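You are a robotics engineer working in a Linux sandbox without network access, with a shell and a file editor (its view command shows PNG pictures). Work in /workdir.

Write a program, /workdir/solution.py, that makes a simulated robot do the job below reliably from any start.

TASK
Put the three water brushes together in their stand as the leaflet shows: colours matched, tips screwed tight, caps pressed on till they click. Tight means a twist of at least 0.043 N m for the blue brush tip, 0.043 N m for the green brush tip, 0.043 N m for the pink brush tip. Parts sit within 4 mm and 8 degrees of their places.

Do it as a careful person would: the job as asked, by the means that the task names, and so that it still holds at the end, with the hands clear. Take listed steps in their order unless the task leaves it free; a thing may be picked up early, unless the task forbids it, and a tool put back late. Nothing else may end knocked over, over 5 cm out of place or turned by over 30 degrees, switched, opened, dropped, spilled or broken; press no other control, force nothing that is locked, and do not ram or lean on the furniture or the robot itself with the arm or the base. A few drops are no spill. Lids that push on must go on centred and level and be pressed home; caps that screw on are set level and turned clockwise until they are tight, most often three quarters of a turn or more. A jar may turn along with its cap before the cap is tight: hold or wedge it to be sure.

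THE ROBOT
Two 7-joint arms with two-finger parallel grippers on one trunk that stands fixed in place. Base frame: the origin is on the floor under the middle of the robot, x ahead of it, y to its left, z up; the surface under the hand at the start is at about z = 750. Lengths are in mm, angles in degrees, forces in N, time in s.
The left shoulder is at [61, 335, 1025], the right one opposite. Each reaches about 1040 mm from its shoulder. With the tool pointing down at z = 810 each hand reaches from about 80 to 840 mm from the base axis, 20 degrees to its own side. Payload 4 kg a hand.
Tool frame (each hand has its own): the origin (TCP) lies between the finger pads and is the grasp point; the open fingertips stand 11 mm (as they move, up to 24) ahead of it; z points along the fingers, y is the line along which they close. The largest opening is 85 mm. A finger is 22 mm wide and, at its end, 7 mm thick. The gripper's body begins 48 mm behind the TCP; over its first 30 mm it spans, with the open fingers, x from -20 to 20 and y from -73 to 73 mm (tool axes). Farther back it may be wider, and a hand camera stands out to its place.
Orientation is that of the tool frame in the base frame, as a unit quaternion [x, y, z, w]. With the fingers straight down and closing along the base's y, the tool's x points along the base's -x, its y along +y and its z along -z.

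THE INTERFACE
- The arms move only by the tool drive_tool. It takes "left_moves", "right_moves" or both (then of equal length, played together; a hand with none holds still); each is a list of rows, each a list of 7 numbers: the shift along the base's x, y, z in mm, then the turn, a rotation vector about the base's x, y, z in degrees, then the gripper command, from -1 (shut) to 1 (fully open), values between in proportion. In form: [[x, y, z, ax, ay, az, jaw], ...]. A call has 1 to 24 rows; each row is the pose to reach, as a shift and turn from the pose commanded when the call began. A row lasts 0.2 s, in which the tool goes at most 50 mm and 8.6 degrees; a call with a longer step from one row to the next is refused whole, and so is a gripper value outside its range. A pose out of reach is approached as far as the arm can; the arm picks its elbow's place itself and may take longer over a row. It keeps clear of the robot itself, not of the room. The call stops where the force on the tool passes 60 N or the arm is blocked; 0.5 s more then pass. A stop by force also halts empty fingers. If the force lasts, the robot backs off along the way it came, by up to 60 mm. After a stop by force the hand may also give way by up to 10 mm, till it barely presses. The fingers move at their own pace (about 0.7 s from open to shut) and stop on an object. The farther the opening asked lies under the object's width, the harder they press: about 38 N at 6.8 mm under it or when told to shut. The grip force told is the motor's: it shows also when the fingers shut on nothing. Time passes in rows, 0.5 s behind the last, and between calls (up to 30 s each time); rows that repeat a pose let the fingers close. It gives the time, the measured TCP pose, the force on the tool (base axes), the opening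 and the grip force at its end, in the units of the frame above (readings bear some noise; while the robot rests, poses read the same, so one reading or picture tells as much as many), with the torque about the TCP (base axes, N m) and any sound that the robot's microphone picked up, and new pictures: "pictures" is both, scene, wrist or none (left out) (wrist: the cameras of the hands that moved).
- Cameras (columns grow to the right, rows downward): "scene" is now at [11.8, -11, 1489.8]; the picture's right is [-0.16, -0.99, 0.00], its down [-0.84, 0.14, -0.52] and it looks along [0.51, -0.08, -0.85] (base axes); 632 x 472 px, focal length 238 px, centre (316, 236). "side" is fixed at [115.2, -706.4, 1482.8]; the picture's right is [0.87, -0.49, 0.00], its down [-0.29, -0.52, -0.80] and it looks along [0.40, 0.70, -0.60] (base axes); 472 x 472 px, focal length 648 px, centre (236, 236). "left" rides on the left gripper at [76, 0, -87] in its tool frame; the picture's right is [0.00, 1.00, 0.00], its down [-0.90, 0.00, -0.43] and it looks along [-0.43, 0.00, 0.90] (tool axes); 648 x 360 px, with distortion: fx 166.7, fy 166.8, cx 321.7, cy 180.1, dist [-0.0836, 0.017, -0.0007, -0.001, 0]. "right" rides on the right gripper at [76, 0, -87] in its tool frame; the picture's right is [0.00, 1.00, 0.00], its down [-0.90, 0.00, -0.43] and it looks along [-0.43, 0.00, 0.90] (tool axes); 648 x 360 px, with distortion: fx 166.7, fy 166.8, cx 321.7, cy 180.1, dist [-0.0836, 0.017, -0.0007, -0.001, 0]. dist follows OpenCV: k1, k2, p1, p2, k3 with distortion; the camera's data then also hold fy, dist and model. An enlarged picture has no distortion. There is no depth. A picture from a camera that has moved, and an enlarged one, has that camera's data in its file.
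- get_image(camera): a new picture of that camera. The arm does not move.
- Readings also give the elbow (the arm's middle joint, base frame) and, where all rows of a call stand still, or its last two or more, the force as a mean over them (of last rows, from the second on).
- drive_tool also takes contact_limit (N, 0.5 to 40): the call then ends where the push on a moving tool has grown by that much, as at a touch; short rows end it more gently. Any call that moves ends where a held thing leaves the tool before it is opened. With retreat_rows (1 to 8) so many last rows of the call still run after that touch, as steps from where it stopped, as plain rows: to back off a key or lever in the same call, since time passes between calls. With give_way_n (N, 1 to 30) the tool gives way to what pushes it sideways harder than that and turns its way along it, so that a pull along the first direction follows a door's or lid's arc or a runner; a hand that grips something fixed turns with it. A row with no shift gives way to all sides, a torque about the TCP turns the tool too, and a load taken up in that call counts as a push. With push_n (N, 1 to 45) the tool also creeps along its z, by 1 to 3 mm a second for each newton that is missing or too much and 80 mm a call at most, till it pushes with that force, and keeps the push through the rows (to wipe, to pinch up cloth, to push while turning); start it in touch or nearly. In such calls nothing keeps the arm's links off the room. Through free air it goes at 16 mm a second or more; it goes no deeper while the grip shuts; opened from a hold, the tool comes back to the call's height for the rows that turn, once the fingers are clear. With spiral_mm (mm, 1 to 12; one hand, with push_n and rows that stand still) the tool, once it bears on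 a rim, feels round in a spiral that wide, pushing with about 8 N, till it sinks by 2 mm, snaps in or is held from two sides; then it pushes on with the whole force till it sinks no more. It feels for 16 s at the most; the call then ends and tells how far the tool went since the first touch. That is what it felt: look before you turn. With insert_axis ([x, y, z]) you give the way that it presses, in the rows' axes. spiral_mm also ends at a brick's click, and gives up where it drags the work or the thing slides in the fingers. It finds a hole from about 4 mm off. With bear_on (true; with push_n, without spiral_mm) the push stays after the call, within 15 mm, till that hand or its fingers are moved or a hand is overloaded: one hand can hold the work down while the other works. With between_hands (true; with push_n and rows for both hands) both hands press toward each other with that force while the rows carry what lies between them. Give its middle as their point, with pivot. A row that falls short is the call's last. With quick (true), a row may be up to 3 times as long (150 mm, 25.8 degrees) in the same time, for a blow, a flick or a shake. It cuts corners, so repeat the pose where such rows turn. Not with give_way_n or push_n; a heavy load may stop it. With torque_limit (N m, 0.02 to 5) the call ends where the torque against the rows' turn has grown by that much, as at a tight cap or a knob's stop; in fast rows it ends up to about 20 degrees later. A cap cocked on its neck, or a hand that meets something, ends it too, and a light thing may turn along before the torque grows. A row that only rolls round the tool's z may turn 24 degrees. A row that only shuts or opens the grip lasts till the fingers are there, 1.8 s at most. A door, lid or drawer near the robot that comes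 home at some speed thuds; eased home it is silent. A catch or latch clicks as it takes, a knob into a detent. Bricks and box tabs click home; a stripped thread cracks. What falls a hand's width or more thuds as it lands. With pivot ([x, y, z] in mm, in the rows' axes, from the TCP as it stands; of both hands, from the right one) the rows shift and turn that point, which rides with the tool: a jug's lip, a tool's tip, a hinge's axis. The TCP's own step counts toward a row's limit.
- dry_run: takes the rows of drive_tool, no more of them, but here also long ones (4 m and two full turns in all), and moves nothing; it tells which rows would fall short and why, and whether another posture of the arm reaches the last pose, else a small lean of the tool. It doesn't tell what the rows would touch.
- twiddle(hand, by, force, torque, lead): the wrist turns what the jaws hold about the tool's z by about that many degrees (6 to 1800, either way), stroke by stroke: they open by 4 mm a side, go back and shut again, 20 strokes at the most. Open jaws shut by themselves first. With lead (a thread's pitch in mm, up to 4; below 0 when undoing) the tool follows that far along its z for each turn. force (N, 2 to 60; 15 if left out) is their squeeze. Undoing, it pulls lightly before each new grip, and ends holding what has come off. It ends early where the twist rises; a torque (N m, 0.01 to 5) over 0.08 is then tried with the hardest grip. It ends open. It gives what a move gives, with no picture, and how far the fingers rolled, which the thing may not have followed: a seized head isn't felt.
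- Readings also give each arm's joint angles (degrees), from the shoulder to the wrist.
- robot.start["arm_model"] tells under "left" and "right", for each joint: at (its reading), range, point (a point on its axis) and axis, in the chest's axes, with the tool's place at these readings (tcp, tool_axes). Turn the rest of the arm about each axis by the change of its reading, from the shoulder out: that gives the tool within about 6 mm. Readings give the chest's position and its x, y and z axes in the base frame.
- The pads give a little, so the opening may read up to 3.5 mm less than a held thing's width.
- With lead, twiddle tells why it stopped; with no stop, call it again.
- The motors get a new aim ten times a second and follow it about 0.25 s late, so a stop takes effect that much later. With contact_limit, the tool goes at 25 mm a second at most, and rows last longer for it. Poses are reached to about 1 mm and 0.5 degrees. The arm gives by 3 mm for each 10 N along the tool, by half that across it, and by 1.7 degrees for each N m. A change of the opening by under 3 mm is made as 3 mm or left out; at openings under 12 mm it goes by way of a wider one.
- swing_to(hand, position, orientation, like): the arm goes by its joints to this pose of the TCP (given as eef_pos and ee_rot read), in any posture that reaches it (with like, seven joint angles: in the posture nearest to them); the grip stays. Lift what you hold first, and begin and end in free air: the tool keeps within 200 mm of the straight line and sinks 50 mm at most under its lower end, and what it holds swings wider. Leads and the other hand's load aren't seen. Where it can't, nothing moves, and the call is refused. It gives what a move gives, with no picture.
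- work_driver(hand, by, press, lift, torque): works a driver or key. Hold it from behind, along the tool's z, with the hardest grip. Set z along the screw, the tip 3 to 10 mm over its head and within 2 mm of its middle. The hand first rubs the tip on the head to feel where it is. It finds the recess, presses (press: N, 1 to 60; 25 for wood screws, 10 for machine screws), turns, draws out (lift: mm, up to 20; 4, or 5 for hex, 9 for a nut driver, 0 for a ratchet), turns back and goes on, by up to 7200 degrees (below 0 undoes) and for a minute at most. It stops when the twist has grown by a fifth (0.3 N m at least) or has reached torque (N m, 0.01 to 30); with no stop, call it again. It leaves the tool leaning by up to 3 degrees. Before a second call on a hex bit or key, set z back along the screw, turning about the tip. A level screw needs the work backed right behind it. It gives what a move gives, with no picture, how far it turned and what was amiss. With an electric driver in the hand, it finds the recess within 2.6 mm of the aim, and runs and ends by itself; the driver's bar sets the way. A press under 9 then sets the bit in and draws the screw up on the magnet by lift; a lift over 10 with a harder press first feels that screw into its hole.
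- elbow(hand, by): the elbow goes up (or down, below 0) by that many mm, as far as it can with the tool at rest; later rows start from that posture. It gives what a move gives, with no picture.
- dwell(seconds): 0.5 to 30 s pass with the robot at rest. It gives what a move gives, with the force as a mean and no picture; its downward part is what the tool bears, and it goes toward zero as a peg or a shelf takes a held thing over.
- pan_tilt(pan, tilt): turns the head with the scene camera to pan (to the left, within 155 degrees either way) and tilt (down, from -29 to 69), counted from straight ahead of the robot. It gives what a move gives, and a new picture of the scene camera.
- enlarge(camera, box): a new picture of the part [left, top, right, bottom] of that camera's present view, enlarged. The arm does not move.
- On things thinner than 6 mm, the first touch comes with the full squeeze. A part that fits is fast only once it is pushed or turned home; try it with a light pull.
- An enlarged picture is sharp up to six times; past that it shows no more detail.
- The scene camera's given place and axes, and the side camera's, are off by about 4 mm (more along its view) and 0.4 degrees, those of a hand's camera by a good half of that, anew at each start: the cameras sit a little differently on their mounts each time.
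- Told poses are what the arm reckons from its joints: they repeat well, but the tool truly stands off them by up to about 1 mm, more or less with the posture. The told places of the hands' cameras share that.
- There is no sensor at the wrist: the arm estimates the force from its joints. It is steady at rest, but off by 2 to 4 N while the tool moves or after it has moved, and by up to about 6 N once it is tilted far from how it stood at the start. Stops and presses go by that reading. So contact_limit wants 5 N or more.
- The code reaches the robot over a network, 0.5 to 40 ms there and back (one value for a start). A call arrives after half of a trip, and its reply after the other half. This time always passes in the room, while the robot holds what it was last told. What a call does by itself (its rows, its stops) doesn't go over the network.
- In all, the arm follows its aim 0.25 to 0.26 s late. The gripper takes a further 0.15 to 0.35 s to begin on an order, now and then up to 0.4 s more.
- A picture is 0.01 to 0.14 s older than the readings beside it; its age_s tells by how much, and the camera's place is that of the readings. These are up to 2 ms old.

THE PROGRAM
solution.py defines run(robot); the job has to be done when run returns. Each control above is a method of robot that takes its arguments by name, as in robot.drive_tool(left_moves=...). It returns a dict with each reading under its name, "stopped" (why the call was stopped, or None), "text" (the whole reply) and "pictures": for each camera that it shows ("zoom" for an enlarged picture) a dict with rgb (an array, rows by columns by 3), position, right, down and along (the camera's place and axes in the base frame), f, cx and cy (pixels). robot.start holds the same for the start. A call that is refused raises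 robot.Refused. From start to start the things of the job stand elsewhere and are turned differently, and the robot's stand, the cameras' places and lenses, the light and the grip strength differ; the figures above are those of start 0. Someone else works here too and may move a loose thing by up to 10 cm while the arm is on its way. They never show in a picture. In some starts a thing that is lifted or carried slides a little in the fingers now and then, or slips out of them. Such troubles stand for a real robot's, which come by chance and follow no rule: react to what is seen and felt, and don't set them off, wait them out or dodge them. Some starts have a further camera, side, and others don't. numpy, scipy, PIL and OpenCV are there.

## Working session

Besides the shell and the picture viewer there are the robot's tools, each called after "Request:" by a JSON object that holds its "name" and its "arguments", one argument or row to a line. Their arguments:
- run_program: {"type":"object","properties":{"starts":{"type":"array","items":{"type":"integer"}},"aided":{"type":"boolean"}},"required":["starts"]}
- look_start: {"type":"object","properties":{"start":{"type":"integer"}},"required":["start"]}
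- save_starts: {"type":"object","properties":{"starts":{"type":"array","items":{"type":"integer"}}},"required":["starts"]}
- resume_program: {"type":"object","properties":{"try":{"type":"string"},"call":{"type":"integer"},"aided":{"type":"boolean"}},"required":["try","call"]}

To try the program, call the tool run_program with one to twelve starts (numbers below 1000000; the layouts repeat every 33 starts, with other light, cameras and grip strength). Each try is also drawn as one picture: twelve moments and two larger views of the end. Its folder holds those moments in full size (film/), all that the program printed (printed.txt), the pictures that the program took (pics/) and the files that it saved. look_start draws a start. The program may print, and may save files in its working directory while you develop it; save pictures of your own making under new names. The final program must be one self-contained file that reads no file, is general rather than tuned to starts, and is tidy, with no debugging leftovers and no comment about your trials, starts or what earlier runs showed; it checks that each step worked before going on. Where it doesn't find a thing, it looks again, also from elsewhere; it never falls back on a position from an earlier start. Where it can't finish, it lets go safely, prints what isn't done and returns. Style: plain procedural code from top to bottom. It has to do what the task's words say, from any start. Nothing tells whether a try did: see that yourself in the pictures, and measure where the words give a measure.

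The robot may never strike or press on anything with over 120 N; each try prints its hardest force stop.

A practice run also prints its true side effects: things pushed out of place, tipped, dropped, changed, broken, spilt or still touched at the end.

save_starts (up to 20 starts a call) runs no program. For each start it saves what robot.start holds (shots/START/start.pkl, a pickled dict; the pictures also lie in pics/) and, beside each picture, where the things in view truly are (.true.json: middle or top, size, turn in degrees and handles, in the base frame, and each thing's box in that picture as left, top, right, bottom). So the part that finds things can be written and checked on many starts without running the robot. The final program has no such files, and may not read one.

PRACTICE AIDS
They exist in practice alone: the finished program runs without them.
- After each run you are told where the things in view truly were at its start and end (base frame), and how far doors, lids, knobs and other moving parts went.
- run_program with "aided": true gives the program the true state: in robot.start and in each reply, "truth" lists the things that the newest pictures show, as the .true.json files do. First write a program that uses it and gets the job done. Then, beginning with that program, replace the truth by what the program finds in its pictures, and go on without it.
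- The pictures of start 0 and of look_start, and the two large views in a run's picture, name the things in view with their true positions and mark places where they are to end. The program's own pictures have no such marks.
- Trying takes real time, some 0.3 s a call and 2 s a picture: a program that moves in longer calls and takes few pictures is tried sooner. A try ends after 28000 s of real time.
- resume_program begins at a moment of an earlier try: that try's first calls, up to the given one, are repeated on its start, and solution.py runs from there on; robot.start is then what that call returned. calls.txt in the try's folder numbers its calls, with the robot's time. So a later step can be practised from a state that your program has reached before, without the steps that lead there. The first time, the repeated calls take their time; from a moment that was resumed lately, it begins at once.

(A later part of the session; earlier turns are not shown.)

```bash
cd /workdir && cat dev/src/70_plan.py
```

```text
# ---------------------------------------------------------------- planning grips and placings
# A grip takes a part across its axis. Its tilt leans the hand toward the part's upper end, so that the
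# hand points as far below the level once the part stands upright. Its bite is how far the pads pass the axis.
# A firm grip is good for setting a part on; a makeshift one only for getting it out of a tight place.

GRIP_SPOTS = {"barrel": (60, 52, 68, 75), "tip": (9, 12, 7), "cap": (32, 24, 40, 48, 16)}
SPARE_SPOTS = {"barrel": (40, 25, 10), "tip": (1, -4), "cap": (56, 5)}
FIRM = {"spots": GRIP_SPOTS, "tilts": (0, 10, 20, 30, 40, 50), "rolls": (0, 8, -8, 15, -15), "flips": (1, -1),
        "plays": (6.5, 4, 2), "bite": 3.0}
MAKESHIFT = FIRM | {"spots": {kind: GRIP_SPOTS[kind] + SPARE_SPOTS[kind] for kind in KINDS}, "bite": 1.0,
                    "tilts": (0, 15, -15, 30, -30, 45, -45), "rolls": (0, 5, -5, 10, -10, 17, -17, 23, -23)}
BY_THE_CONE = MAKESHIFT | {"spots": {"tip": (19, 21, 23, 25, 27, 29, 31)}, "plays": (4, 2, 0.5)}
NARROWEST_HOLD = 9.5
HOVER, LETTING_GO = 50.0, 11.0


def working_balls(opening):
    """The hand for work near things: tight at the fingertips, with more to spare farther back."""
    balls = hand_balls(opening, True)
    balls[:, 2] += FINGER_END - finger_end(opening)
    balls[:, 3] += np.clip(-balls[:, 2] / 20, 0, 4)
    return balls


def hand_gap(p, R, balls, solids):
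    return clearance(p[:, None] + balls[:, :3] @ R.transpose(0, 2, 1), balls[:, 3], solids)


def grip_pose(part, tilt, roll, flip, spot, bite):
    """Tool poses for arrays of grips, and the side of the part from which the pads come."""
    axis = part["R"][:, 2]
    faces = np.r_[part["R"].T[:2], -part["R"].T[:2]]
    top = faces[faces[:, 2].argmax()] if part["kind"] == "barrel" else frame(axis, UP + 1e-6 * EX)[:, 0]
    top = turn(axis, roll) @ top
    sin, cos = np.sin(np.radians(tilt)), np.cos(np.radians(tilt))
    R = frame(-cos[:, None] * top - sin[:, None] * axis, flip[:, None] * axis)
    x = np.clip(11 - np.maximum(bite, 1) / (2 * np.abs(sin) + 1e-6), 0, 11)
    pinch = np.c_[flip * np.sign(sin) * x, 0 * x, FINGER_END - (bite - (11 - x) * np.abs(sin)) / cos]
    return part["p"] + spot[:, None] * axis - np.einsum("nij,nj->ni", R, pinch), R, top


def deepest_bites(job, part, ways, balls, least):
    """For arrays of tilt, roll, flip and spot: the deepest bite that leaves the fingertips room, or -inf."""
    balls, solids, found = balls[balls[:, 2] > 0], room_solids(job, part), np.full(ways.shape[1], -np.inf)
    for bite in (8, 7, 6, 5, 4.5, 4, 3.5, 3, 2.5, 2, 1.5, 1):
        left = np.flatnonzero(np.isinf(found) & (bite >= least) & ((ways[0] == 0) | (bite > 2)))
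        if len(left):
            p, R, _ = grip_pose(part, *ways[:, left], np.full(len(left), bite))
            found[left[hand_gap(p, R, balls, solids) > np.clip(bite - 1.8, 0.4, 1.7)]] = bite
    return found


def pinched(part, p, R):
    """For arrays of tool poses: a part's width where the pads meet it first, and how far they pass its axis there."""
    along = np.arange(1, 2 * BODY_MIDDLES[part["kind"]])
    narrowest = TUFTS[part["colour"]] + 0.7 if part["kind"] == "tip" else WIDTHS[part["kind"]] / 2
    radius = np.interp(along, (16, 28), (WIDTHS[part["kind"]] / 2, narrowest))
    x, _, z = np.moveaxis((part["p"] + along[:, None] * part["R"][:, 2] - p[:, None]) @ R, -1, 0)
    depth = np.where(np.abs(x) <= 11, FINGER_END - z, -99)
    first = (radius ** 2 - np.minimum(depth, 0) ** 2 + 0.01 * depth).argmax(1)
    return 2 * radius[first], depth[np.arange(len(p)), first]


def grips(job, part, style):
    """For each way to turn the hand, the best grip that leaves it room; the best first."""
    kind, found, solids = part["kind"], {}, standing_solids(job, part)
    spots = style["spots"][kind]
    for opening in WIDTHS[kind] + 2 * np.array(style["plays"]):
        balls = working_balls(opening)
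        ways = combinations(style["tilts"], (0,) if kind == "barrel" else style["rolls"], style["flips"], spots)
        bite = deepest_bites(job, part, ways, balls, style["bite"])
        (tilt, roll, flip, spot), bite = ways[:, np.isfinite(bite)], bite[np.isfinite(bite)]
        p, R, top = grip_pose(part, tilt, roll, flip, spot, bite)
        gap = np.minimum(hand_gap(p, R, balls, solids), hand_gap(p + 8 * top, R, balls, solids))
        gap = np.minimum(gap, hand_gap(p, R, balls[balls[:, 2] < 0], floor_solids(job)))
        width, depth = pinched(part, p, R)
        cost = (np.interp((opening - width) / 2, (2, 4, 6.5), (24, 8, 0)) + 0.5 * np.abs(tilt - 30) + np.abs(roll)
                + 25 * (flip < 0) + 0.5 * np.abs(spot - spots[0]) + 6 * np.maximum(5.5 - bite, 0)
                + 20 * np.maximum(2 - depth, 0) + 7 * np.maximum(4 - gap, 0))
        for failed_p, failed_R in job["fumbled"]:
            cost += 40 * (norm(p - failed_p) < 15) * (angle_between(R[:, :, 2], failed_R[:, 2]) < 12)
        for i in np.flatnonzero((gap > 0.4) & (depth > -0.3) & (width > NARROWEST_HOLD) & (opening > width + 3.9)):
            key = tilt[i], roll[i], flip[i]
            if key not in found or cost[i] < found[key]["cost"]:
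                found[key] = {"p": p[i], "R": R[i], "near": p[i] + 8 * top[i], "opening": opening, "width": width[i],
                              "tilt": tilt[i], "roll": roll[i], "flip": flip[i], "spot": spot[i], "bite": bite[i],
                              "shallow": depth[i] < 1.5,
                              "grip_p": (part["p"] - p[i]) @ R[i], "grip_R": R[i].T @ part["R"], "cost": cost[i]}
    return sorted(found.values(), key=lambda grip: grip["cost"])


def approaches(job, hand, p, R, rise, opening):
    """Postures at p + rise from which the tool can go straight to p: (which pose, posture, cost)."""
    arm = job["arm"][hand]
    p, R = np.reshape(p, (-1, 3)), np.reshape(R, (-1, 3, 3))
    which, q = postures(arm, p + rise, R)
    if not len(q):
        return which, q, np.zeros(0)
    low, reached = follow(arm, q, p[which], R[which])
    reached &= free_room(job, hand, low, np.array([[0, 0, -255, 42.0]]), alone=True) > 8
    reached &= free_room(job, hand, q, hand_balls(opening), alone=True) > 4
    cost = np.maximum(awkwardness(arm, q), awkwardness(arm, low)) + 2 * np.maximum(joint_travel(q, low) - 20, 0)
    return which[reached], q[reached], cost[reached]


def clear_height(job):
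    """A height at which a part passes over all that stands in the stand, even if it has slid down in the fingers."""
    return max([upper_end(part)[2] for part in in_stand(job)] + [job["stand"]["p"][2] + 5]) + 25


def seat(job, kind, brush):
    """The pose in which a part rests on its brush, and how far over that it begins to enter."""
    stand, barrel = job["stand"], placed(job, "barrel", brush)
    if kind == "barrel":
        return stand["p"] + stand["R"] @ SOCKETS[brush] - SOCKET_DEPTH * UP, stand["R"], SOCKET_DEPTH
    p = barrel["p"] + SEATS[kind] * barrel["R"][:, 2]
    return p, barrel["R"], (upper_end(placed(job, "tip" if kind == "cap" else "barrel", brush)) - p)[2]


def goal_on(job, kind, brush):
    """All the poses in which a part may be set on its brush."""
    p, R, entry = seat(job, kind, brush)
    R = R @ turn(UP, np.arange(0, 360, 90 if kind == "barrel" else 15))
    return {"p": np.tile(p, (len(R), 1)), "R": R, "cost": np.zeros(len(R)), "entry": entry, "rise": clear_height(job) - p[2]}


def goal_aside(job, part, pitches=(0,)):
    """Poses in which a part may be laid on the board, with room all round it; a pitched one touches with one end first."""
    x, y, direction = combinations(range(40, 260, 20), range(-160, 170, 20), range(0, 360, 30))
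    centres = job["board"]["p"] + np.c_[x, y, 0 * x + WIDTHS[part["kind"]] / 2] @ job["board"]["R"].T
    axes = heading(direction)
    line = centres[:, None] + np.linspace(-0.5, 0.5, 5)[:, None] * length(part) * axes[:, None]
    tall = [solid for one in in_stand(job) for solid in part_solids(one)] + [leaflet_solid(job)]
    cost = (3 * np.maximum(50 - clearance(line, 0, standing_solids(job, part)), 0) + 0.05 * norm(centres - part["p"])
            + np.maximum(110 - norm(((centres - job["stand"]["p"]) @ job["stand"]["R"] * [1, 0.5, 0])), 0)
            + np.maximum(80 - clearance(line, 0, tall), 0) + 0.1 * angle_between(axes, -centres * [1, 1, 0]))
    best = np.concatenate([np.flatnonzero(direction == one)[np.argsort(cost[direction == one])[:2]] for one in set(direction)])
    best, pitch = np.repeat(best, len(pitches)), np.tile(pitches, len(best))
    R = frame(axes[best], UP) @ turn(EY, pitch)
    p = centres[best] + (np.abs(R[:, 2:, 2]) * UP - R[:, :, 2]) * length(part) / 2
    return {"p": p, "R": R, "cost": cost[best] + 8 * np.abs(pitch), "entry": None, "rise": 50.0}


def tool_at(goal, part, grip_p, grip_R):
    """Tool poses that bring a held part to a goal's poses; one that is laid down keeps the pads level with each other."""
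    R = goal["R"]
    if goal["entry"] is None:
        grip_R = frame(grip_R[:, 2], -UP)
    elif part["kind"] != "barrel":
        grip_R = frame(grip_R[:, 2], EY)
    R = R @ grip_R.T
    return goal["p"] - R @ grip_p, R


def head_view_cost(job, part, p, R, grip_p, grip_R):
    """Cost of tool poses in which the head's camera can't add to what the hand's camera sees of a held part."""
    eyes = np.einsum("nij,ni->nj", R, job["cameras"]["scene"]["p"] - p)
    seen = shares_in_sight(eyes, axis_points(part | {"p": grip_p, "R": grip_R}), hand_balls(WIDTHS[part["kind"]], True))
    return 40 * (1 - np.minimum(2 * seen, 1) * np.minimum(angle_between(eyes - grip_p, HAND_CAMERA - grip_p) / 45, 1))


def placings(job, hand, part, grip, goal, least_gap):
    """Postures over a goal from which the hand can lower a part to it: (postures, their costs)."""
    grip_p, grip_R = grip["grip_p"], grip["grip_R"]
    p, R = tool_at(goal, part, grip_p, grip_R)
    width, solids = WIDTHS[part["kind"]], standing_solids(job, part)
    balls = np.r_[working_balls(width), working_balls(width + LETTING_GO)]
    gap = hand_gap(p, R, balls, solids)
    free = (gap > least_gap) & (hand_gap(p, R, balls[balls[:, 2] < -20], floor_solids(job)) > 1)
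    p, R, cost = p[free], R[free], goal["cost"][free] + 5 * np.maximum(4 - gap[free], 0)
    cost = cost + 2 * np.maximum(15 - hand_gap(p, R, balls[balls[:, 2] < -10], solids), 0)
    if goal["entry"] is not None and len(p):
        cost = cost + head_view_cost(job, part, p + (goal["entry"] + 6) * UP, R, grip_p, grip_R)
    which, q, posture_cost = approaches(job, hand, p, R, goal["rise"] * UP, width)
    return q, cost[which] + posture_cost


def plan_pick(job, part, goal, style=FIRM, enough=0.0):
    """The best hand, grip and posture to take a part and bring it to a goal, or None."""
    best, known = {"total": np.inf}, {}
    for grip in grips(job, part, style):
        if grip["cost"] > best["total"] - 70 or best["total"] < enough:
            break
        for hand in HANDS:
            _, q, cost = approaches(job, hand, grip["p"], grip["R"], grip["near"] - grip["p"] + HOVER * UP, grip["opening"])
            if not len(q):
                continue
            key = hand, grip["tilt"], grip["flip"], grip["spot"]
            if key not in known:
                known[key] = placings(job, hand, part, grip, goal, 1.0)
            ends, end_cost = known[key]
            if len(ends):
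                total = (grip["cost"] + cost + 0.15 * effort(q, joints(job, hand)) + 40 * job["misfits"][hand, name_of(part)]
                         + (end_cost + 0.4 * effort(q[:, None], ends)).min(1))
                if total.min() < best["total"]:
                    best = grip | {"hand": hand, "q": q[total.argmin()], "total": total.min()}
    return best | {"goal": goal, "style": style} if "hand" in best else None


def revised_grip(job, part, plan):
    """The best grip that is much like the planned one, for the part as it is now seen; or None."""
    hand, style = plan["hand"], plan["style"]
    alike = {"tilts": [tilt for tilt in style["tilts"] if abs(tilt - plan["tilt"]) <= 15], "flips": [plan["flip"]],
             "rolls": [roll for roll in style["rolls"] if abs(roll - plan["roll"]) <= 10]}
    for grip in sorted(grips(job, part, style | alike), key=lambda grip: grip["cost"] + norm(rotvec(grip["R"] @ plan["R"].T))):
        q, reached = follow(job["arm"][hand], joints(job, hand), grip["p"], grip["R"], 8)
        if reached[0] and len(placings(job, hand, part, grip, plan["goal"], 0.4)[0]):
            return grip
    return None


def side_solids(job, part):
    """What a lying part, and the fingers beside it, can run into."""
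    on_table = floor_height(job, middle(part)) < job["board"]["p"][2] - 1
    return standing_solids(job, part) + floor_solids(job)[1:] * int(on_table)


def stay_on_table(job, part, shifts):
    """Which shifts keep a part's body well inside the table's edges, even if it strays by a tenth of its way."""
    body = (part["p"] + BODY_MIDDLES[part["kind"]] * part["R"][:, 2] - job["board"]["p"]) @ job["board"]["R"]
    x, y, _ = (body + shifts @ job["board"]["R"]).T
    return (x - 0.1 * norm(shifts) > min(body[0], 10 - TABLE_RIM)) & (np.abs(y) < max(abs(body[1]), BOARD_WIDTH / 2 + 70))


def roomier_places(job, part, shifts):
    """Those shifts that a lying part can make and that give the hand more room at it, each with its gain."""
    kind, solids, shifts = part["kind"], side_solids(job, part), np.r_[[0 * UP], shifts]
    p, R, _ = grip_pose(part, *combinations((0, 20, -20), (0, 10, -10), (1,), GRIP_SPOTS[kind][:2], (3,)))
    room = np.array([np.minimum(hand_gap(p + shift, R, working_balls(WIDTHS[kind] + 8), solids), 4).mean() for shift in shifts])
    line = part["p"] + np.linspace(5, 2 * BODY_MIDDLES[kind] - 5, 8)[:, None] * part["R"][:, 2]
    gaps = clearance(line + np.linspace(0, 1, 16)[:, None, None, None] * shifts[:, None], WIDTHS[kind] / 2, solids)
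    keep = (gaps.min(0) > min(gaps[0, 0], 2) - 1) & (room > room[0] + 0.5) & stay_on_table(job, part, shifts)
    return list(zip(shifts[keep], 12 * (room - room[0])[keep]))


def rolls(job, part):
    """Ways to roll a round part sideways under the shut fingertips."""
    axis, radius = unit(part["R"][:, 2] * [1, 1, 0] + 1e-6), WIDTHS[part["kind"]] / 2
    side, balls, solids, ways = np.cross(UP, axis), working_balls(0.0), room_solids(job, part), []
    spots = {"barrel": (), "tip": (8,), "cap": (30, 16, 44)}[part["kind"]]
    for shift, gain in roomier_places(job, part, np.outer([15, -15, 11, -11, 7, -7, 4, -4], side)):
        for slant, lean, spin, spot in itertools.product((0, 15, 30, -15), (0, 15, -15, 30, -30), (0, 180), spots):
            out, sole = turn(np.cross(UP, shift), slant) @ UP, turn(np.cross(UP, shift), slant) @ unit(shift)
            R = turn(sole, lean) @ frame(-out, sole) @ turn(UP, spin)
            touch = part["p"] + spot * part["R"][:, 2] + radius * out
            p = touch + (7.5 - norm(shift)) * sole - R @ [0, -7 * np.sign(np.round(out @ R[:, 1], 3)), FINGER_END]
            stroke = shift + norm(shift) * sole
            path = p + np.r_[[15 * out], np.linspace(0, 1, 5)[:, None] * stroke]
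            gap = min(hand_gap(path, np.tile(R, (6, 1, 1)), balls, solids).min(), 2.4)
            if gap > 0:
                cost = 0.5 * abs(slant) + 0.5 * abs(lean) + abs(spot - spots[0]) - 12 * gap - gain - 40
                ways.append({"cost": cost, "p": p, "R": R, "out": out, "stroke": stroke, "shift": shift, "rolls": True})
    return ways


def pushes(job, part):
    """Ways to push a part along by one of its ends with the shut fingers."""
    kind, axis = part["kind"], unit(part["R"][:, 2] * [1, 1, 0] + 1e-6)
    side, balls, solids, ways = np.cross(UP, axis), working_balls(0.0), room_solids(job, part), []
    far, angle = combinations((30, -30, 55, -55, 85, -85, 120, -120, 160, -160), (0, 4, -4, 8, -8, 13, -13))
    steerable = BODY_MIDDLES[kind] * np.abs(np.tan(np.radians(angle))) < WIDTHS[kind] / 2 - 2
    steerable &= stay_on_table(job, part, far[:, None] * axis)
    places = [(shift, gain - 0.15 * norm(shift) - 45 * (kind == "tip" and shift @ axis < 0))
              for shift, gain in roomier_places(job, part, (far[:, None] * (turn(UP, angle) @ axis))[steerable])]
    tilt, roll, spin, lead = combinations((0, 15, -15, 30, -30), (0, 15, -15), (0, 90, 180, 270), range(-9, 10, 3))
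    R, wide = turn(axis, roll) @ turn(side, tilt) @ frame(-UP, axis) @ turn(UP, spin), np.where(spin % 180, 11, 7)
    spots = (balls[:, :3] - FINGER_END * UP) @ R.transpose(0, 2, 1)
    lows = spots[..., 2] - balls[:, 3]
    for shift, gain in sorted(places, key=lambda place: -place[1])[:12]:
        way, end = (axis, part["p"]) if shift @ axis > 0 else (-axis, upper_end(part))
        back = np.where(lows < lows.min(1, keepdims=True) + WIDTHS[kind], spots @ way + balls[:, 3], 0).max(1) + 5
        start = end - back[:, None] * way + lead[:, None] * side - FINGER_END * R[:, :, 2]
        start[:, 2] += floor_height(job, end + 3 * UP) + 2.5 - lows.min(1) - end[2]
        off_middle = np.abs(lead + BODY_MIDDLES[kind] * (shift @ side) / (shift @ way))
        left, gap = np.flatnonzero(np.abs(lead) < wide), np.full(len(R), 2.4)
        for step in [12 * UP, *np.linspace(0, 1, 9)[:, None] * (shift + 5 * way)]:
            gap[left] = np.minimum(gap[left], hand_gap(start[left] + step, R[left], balls, solids))
            left = left[gap[left] > 0.5]
        cost = (0.4 * np.abs(tilt) + 0.5 * np.abs(roll) + 2 * off_middle + 30 * (off_middle > wide - 2.5)
                - 2 * wide - 12 * gap - gain)
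        ways += [{"cost": cost[i], "p": start[i], "R": R[i], "out": UP, "stroke": shift + 5 * way, "shift": shift, "rolls": False}
                 for i in left[np.argsort(cost[left])[:60]]]
    return ways


def plan_shove(job, part):
    """How to roll or push a part to a roomier place, unlike what has been tried where it lies; or None."""
    tried = [(shift, R) for place, shift, R in job["shoved"] if norm(place - middle(part)) < 4]
    ways = rolls(job, part) + pushes(job, part)
    for way in ways:
        way["cost"] += sum((angle_between(shift, way["shift"]) < 20) * (30 + 40 * (angle_between(R[:, 2], way["R"][:, 2]) < 8))
                           for shift, R in tried)
    for way in sorted(ways, key=lambda way: way["cost"])[:400]:
        for hand in nearer_first(job, middle(part)):
            _, q, cost = approaches(job, hand, way["p"], way["R"], HOVER * UP, 30.0)
            reached = follow(job["arm"][hand], q, way["p"] + way["stroke"], way["R"], 8)[1] if len(q) else []
            if any(reached):
                return way | {"hand": hand, "q": q[reached][cost[reached].argmin()], "opening": 30.0}
    return None


def finished_job(job, kind):
    """The job as it will be while parts of this kind are set on: all earlier ones are in their places."""
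    later = job | {"parts": [part for part in job["parts"] if KINDS.index(part["kind"]) >= KINDS.index(kind) or part["brush"]]}
    for earlier in KINDS[:KINDS.index(kind)]:
        for brush in COLOURS:
            if placed(later, earlier, brush) is None:
                p, R, _ = seat(later, earlier, brush)
                later["parts"].append(thing(earlier, p, R, brush, "done", brush))
    return later
```

```bash
cd /workdir && cat dev/src/50_find.py; dev/build.sh; grep -nE "truth|open\(|pickle|print\(" solution.py; wc -l solution.py; python3 -m pyflakes solution.py 2>&1 | head; diff -rq dev/src /tmp/src_049
```

```text
# ---------------------------------------------------------------- finding things in pictures

LEAST_MATCH = {"barrel": 0.45, "tip": 0.4, "cap": 0.52}


def top_view(pictures, p, R, low, high, step, covers=()):
    """Pictures from one viewpoint, laid out on the level plane of frame (p, R); covers are (thing, piece) pairs."""
    x, y = np.meshgrid(np.arange(low[0], high[0], step), np.arange(low[1], high[1], step))
    points = p + np.stack([x, y, 0 * x], -1) @ R.T
    rgb, shown = np.zeros(points.shape, np.float32), np.zeros(x.shape, bool)
    for picture in pictures:
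        pixels, depth = project(picture, points)
        colours, inside = colours_at(picture["rgb"], pixels), in_picture(picture, pixels) & (depth > 0)
        both = inside & shown
        if both.sum() > 50:
            colours *= np.median(rgb[both].sum(-1) / (colours[both].sum(-1) + 1))
        rgb[inside & ~shown] = colours[inside & ~shown]
        shown |= inside
    eye, grid = pictures[0]["p"], points[1::3, 1::3]
    covered = behind_balls(eye, grid.reshape(-1, 3), pictures[0]["balls"])
    for one, solid in covers:
        covered |= behind_piece(eye, grid.reshape(-1, 3), one, solid)
    covered = cv2.resize(covered.reshape(grid.shape[:2]).astype(np.float32), x.shape[::-1])
    return {"points": points, "rgb": rgb, "shown": shown & (covered < 0.05), "step": step, "R": R, "eye": eye}


def matches(view, layers, score_of, angles, count=1, apart=15.0):
    """The best places of a template in a top view, as (score, point, direction).

    score_of gets a function that gives a layer's mean over a rectangle (x, y, length, width) of the template.
    """
    rows, columns = view["shown"].shape
    size, step = int(np.hypot(rows, columns)), view["step"]
    best, best_angle = np.full((rows, columns), -9.0), np.zeros((rows, columns))
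    for angle in angles:
        axes = turn(UP, angle)[:2, :2]
        warp = np.c_[axes, np.array([columns, rows]) / 2 - axes @ [size / 2, size / 2]]
        turned = {name: cv2.warpAffine(layer.astype(np.float32), warp, (size, size), flags=cv2.INTER_LINEAR | cv2.WARP_INVERSE_MAP)
                  for name, layer in layers.items()}

        def mean(name, x, y, long, wide):
            blurred = cv2.blur(turned[name], (int(long / step) | 1, int(wide / step) | 1))
            return np.roll(blurred, (-round(y / step), -round(x / step)), (0, 1))

        score = cv2.warpAffine(score_of(mean), warp, (columns, rows))
        best_angle[score > best], best = angle, np.maximum(best, score)
    found = []
    for _ in range(count):
        peak = np.unravel_index(best.argmax(), best.shape)
        found.append((best[peak], view["points"][peak], view["R"] @ heading(best_angle[peak])))
        best[norm(view["points"] - view["points"][peak]) < apart] = -9
    return found


def paint_layers(view, paints):
    return {paint: likeness(view["rgb"], paint) * view["shown"] for paint in paints}


def board_template(mean):
    """Wood up to the leaflet's foot, none round it, and paper behind it."""
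    half = LEAFLET_FOOT / 2
    rim = mean("wood", -half - 14, 0, 20, 440) + sum(mean("wood", 0, y, 300, 24) for y in (-246, 246))
    return (mean("wood", 0, 0, LEAFLET_FOOT, BOARD_WIDTH) - 0.2 * rim - 0.3 * mean("wood", half + 50, 0, 90, 380)
            + 0.2 * mean("bright", half + 90, 0, 160, 380))


def stand_template(mean):
    dots = sum(mean(name, *(SOCKETS[name] + DOT_OFFSET)[:2], 9, 9) for name in COLOURS)
    return mean("brown", 0, 0, 66, 204) + dots / 3


def barrel_template(mean):
    return mean("paint", 0, 0, 80, 13) - 0.2 * mean("paint", 0, 0, 100, 40)


def tip_template(mean):
    return mean("paint", 0, 0, 23, 9) - 0.3 * np.maximum(mean("paint", -21, 0, 8, 9), mean("paint", 21, 0, 8, 9))


def cap_template(mean):
    """A grey tube whose ends are lighter than what lies round them, on all sides but one."""
    steps = [mean("light", x, 0, 7, 11) - mean("light", *around)
             for x in (-27, 27) for around in ((x, -16, 9, 5), (x, 16, 9, 5), (1.5 * x, 0, 5, 13))]
    steps = np.sort(np.minimum(steps, 0.35), 0)
    tube = mean("light", 0, 0, 42, 9) - (mean("light", 0, -14, 46, 4) + mean("light", 0, 14, 46, 4)) / 2
    return 2 * steps[1] + 0.7 * steps.mean(0) + np.clip(tube, -0.2, 0.1) + 2 * (mean("grey", 0, 0, 62, 9) - 1)


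def spot_board(job, picture):
    view = top_view([picture], (job["table_z"] + BOARD_THICKNESS) * UP, np.eye(3), (-50, -800), (1200, 800), 5.0)
    bright = view["rgb"].min(-1) > 1.1 * np.median(view["rgb"].min(-1)[view["shown"]])
    layers = paint_layers(view, ["wood"]) | {"bright": bright & view["shown"]}
    score, point, direction = matches(view, layers, board_template, np.arange(0, 360, 3))[0]
    return thing("board", point - direction * LEAFLET_FOOT / 2, frame(UP, direction)) if score > 0.35 else None


def fixture_leeway(job, one, pictures, shift, lift):
    """Leeway of the board, or of the stand with the parts that are in it."""
    carried = in_stand(job) if one["kind"] == "stand" else []
    pivot = one["p"] + (one["kind"] == "board") * one["R"][:, 0] * LEAFLET_FOOT / 2
    return leeway([one] + carried, pictures, pivot, np.eye(3), [shift, shift, lift], [0, 0, 0.4 * shift])


def fit_fixtures(job, things, pictures, shift, lift, reach):
    fit(job, [fixture_leeway(job, one, pictures, shift, lift) for one in things], reach)
    return min(one["match"] for one in things)


def spot_stand(job, pictures):
    """The stand's pose from its dots, or None."""
    board = job["board"]
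    view = top_view(pictures, board["p"] + 2 * STAND_HALF[2] * UP, board["R"], (-60, -380), (420, 380), 2.0,
                    [(board, shape("board", None)[1])])
    score, point, direction = matches(view, paint_layers(view, COLOURS + ("brown",)), stand_template, np.arange(0, 360, 3))[0]
    return (point, frame(UP, direction)) if score > 0.9 else None


def floor_height(job, points):
    """Height of the stand, the board or the table under points."""
    board, stand = job["board"], job["stand"]
    x, y, _ = np.moveaxis((points - board["p"]) @ board["R"], -1, 0)
    heights = np.where((x > 0) & (x < BOARD_DEPTH) & (np.abs(y) < BOARD_WIDTH / 2), board["p"][2], job["table_z"])
    if stand is None:
        return heights
    x, y, z = np.moveaxis((points - stand["p"]) @ stand["R"], -1, 0)
    return np.where((np.abs(x) < STAND_HALF[0]) & (np.abs(y) < STAND_HALF[1]) & (z > 0), stand["p"][2], heights)


def lying(job, kind, colour, eye, point, direction):
    """The ways in which a part may lie where the ray from an eye through a point meets it.

    It may point either way; at an edge it may lie on the upper floor, on the lower one, or on both.
    """
    ray, reach, guesses = unit(point - eye), BODY_MIDDLES[kind], []
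    floor = max(floor_height(job, point) - BOARD_THICKNESS / 2, job["table_z"] + BOARD_THICKNESS / 2)
    rough = point + ray * (floor + WIDTHS[kind] / 2 - point[2]) / ray[2]
    ends = rough + np.outer([-reach - 5, reach + 5], direction)
    floors = [set(floor_height(job, end + corners([-7, -7, 0], [7, 7, 0]))) for end in ends]
    for back, front in set(itertools.product(*floors)) | {(max(floors[0] | floors[1]),) * 2}:
        for way in (1, -1):
            slope = 0.2 if kind == "tip" and colour != "blue" and back == front else 0.0
            centre = point + ray * ((back + front + WIDTHS[kind]) / 2 + 1.5 * slope - point[2]) / ray[2]
            axis = unit(way * (direction + (front - back) / (2 * reach + 10) * UP) - slope * UP)
            guesses.append(thing(kind, centre - reach * axis, frame(axis, UP), colour))
    return guesses


def lying_leeway(part, pictures, shift=5.0, lift=2.0):
    level = frame(UP, part["R"][:, 2] + 1e-6 * EX)
    turns = [0.5, 0.7, 6] if part["kind"] == "barrel" else [0, 6, 8]
    return leeway([part], pictures, middle(part), level, [shift, shift, lift], turns)


def likelihood(job, groups, reach):
    """Fits a guess at a part (the first group) and rates it; white ends count extra, as they tell how a barrel or cap lies."""
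    part, found = groups[0]["things"][0], fit(job, groups, reach)["found"]
    return part["match"] + 0.6 * (part["kind"] != "tip") * edge_share(part, found, "white")


def best_guess(job, parts, pictures, reach, restarts=0):
    """Of guesses at one lying part, the one that fits the pictures best."""
    best = max(parts, key=lambda part: likelihood(job, [lying_leeway(part, pictures)], reach))
    if restarts:
        fit(job, [lying_leeway(best, pictures)], reach, restarts)
    return best


def overlaps(job, part):
    """Whether a part would lie in a thing that is known."""
    line = part["p"] + np.linspace(4, length(part) - 4, 12)[:, None] * part["R"][:, 2]
    return clearance(line, 0, standing_solids(job)) < -1


def spot_parts(job, pictures, kind, colour, count, area):
    """Likely new parts of one sort within an area, in pictures from one viewpoint; the likeliest first.

    The area lies about the height of the board, or over that of the stand's top.
    """
    board, stand = job["board"], job["stand"]
    level = stand["p"][2] + 6 if stand is not None and area[0, 2] > stand["p"][2] else board["p"][2] + 2
    area = ((area - board["p"]) @ board["R"])[:, :2]
    covers = [(one, solid) for one in known_things(job) for solid in shape(one["kind"], one["colour"])
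              if one["kind"] != "board" or solid["paint"] is None]
    view = top_view(pictures, np.r_[board["p"][:2], level], board["R"], area.min(0) - 30, area.max(0) + 30, 1.5, covers)
    view["shown"] &= (view["points"] - board["p"]) @ board["R"][:, 0] > -TABLE_RIM
    if kind == "cap":
        red, blue = np.moveaxis(chroma(view["rgb"]), -1, 0)
        layers = {"light": np.log((view["rgb"][..., 2] + 10) / 300) * view["rgb"].any(-1),
                  "grey": np.clip(2 - np.hypot(red, blue) / 0.12, 0, 1) * view["shown"]}
    else:
        layers = {"paint": paint_layers(view, [colour])[colour]}
    template, least = {"barrel": (barrel_template, 0.45), "tip": (tip_template, 0.3), "cap": (cap_template, 0.1)}[kind]
    found = []
    for score, point, direction in matches(view, layers, template, np.arange(0, 180, 7.5), count, 15 if kind == "cap" else 50):
        if score > least:
            part = best_guess(job, lying(job, kind, colour, view["eye"], point, direction), pictures, 4.0)
            part["score"] = score
            if part["match"] > LEAST_MATCH[kind]:
                found.append(part)
    return sorted(found, key=lambda part: -part["match"] - 0.5 * part["score"])
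2205:        print("%s: %s." % (what, setback))
2290:    print("Not done: %s." % ", ".join(left) if left else "All three brushes are together.")
2290 solution.py
python3.13: No module named pyflakes
```

```bash
cd /workdir; ls runs | sed 's/.*start//' | sort -n | uniq | tr '\n' ' '; echo; ls shots | sort -n | tr '\n' ' '; cp solution.py /tmp/solution_050.py; md5sum solution.py
```

```text
0 1 2 3 4 5 6 7 8 9 10 11 12 13 14 15 16 17 18 19 20 21 22 23 24 25 26 27 28 29 30 31 32 33 34 35 36 37 38 39 40 41 42 43 44 45 46 47 48 49 50 51 52 53 54 55 56 57 58 59 60 61 62 63 64 66 67 68 69 70 71 72 73 74 75 76 77 78 79 80 81 82 83 84 85 86 87 89 90 91 92 93 95 96 97 99 102 110 112 135 143 176 200 201 202 204 205 206 208 209 210 211 213 215 216 217 218 219 222 223 224 225 227 229 242 
0 1 2 3 4 5 6 7 8 9 10 11 12 13 14 15 16 17 18 19 200 201 202 203 204 205 206 207 208 209 210 211 212 213 214 215 216 217 218 219 220 221 222 223 224 225 226 227 228 229 230 231 232 233 234 235 236 237 238 239 1dec0395171ad057caf061f7e026f7da  solution.py
```

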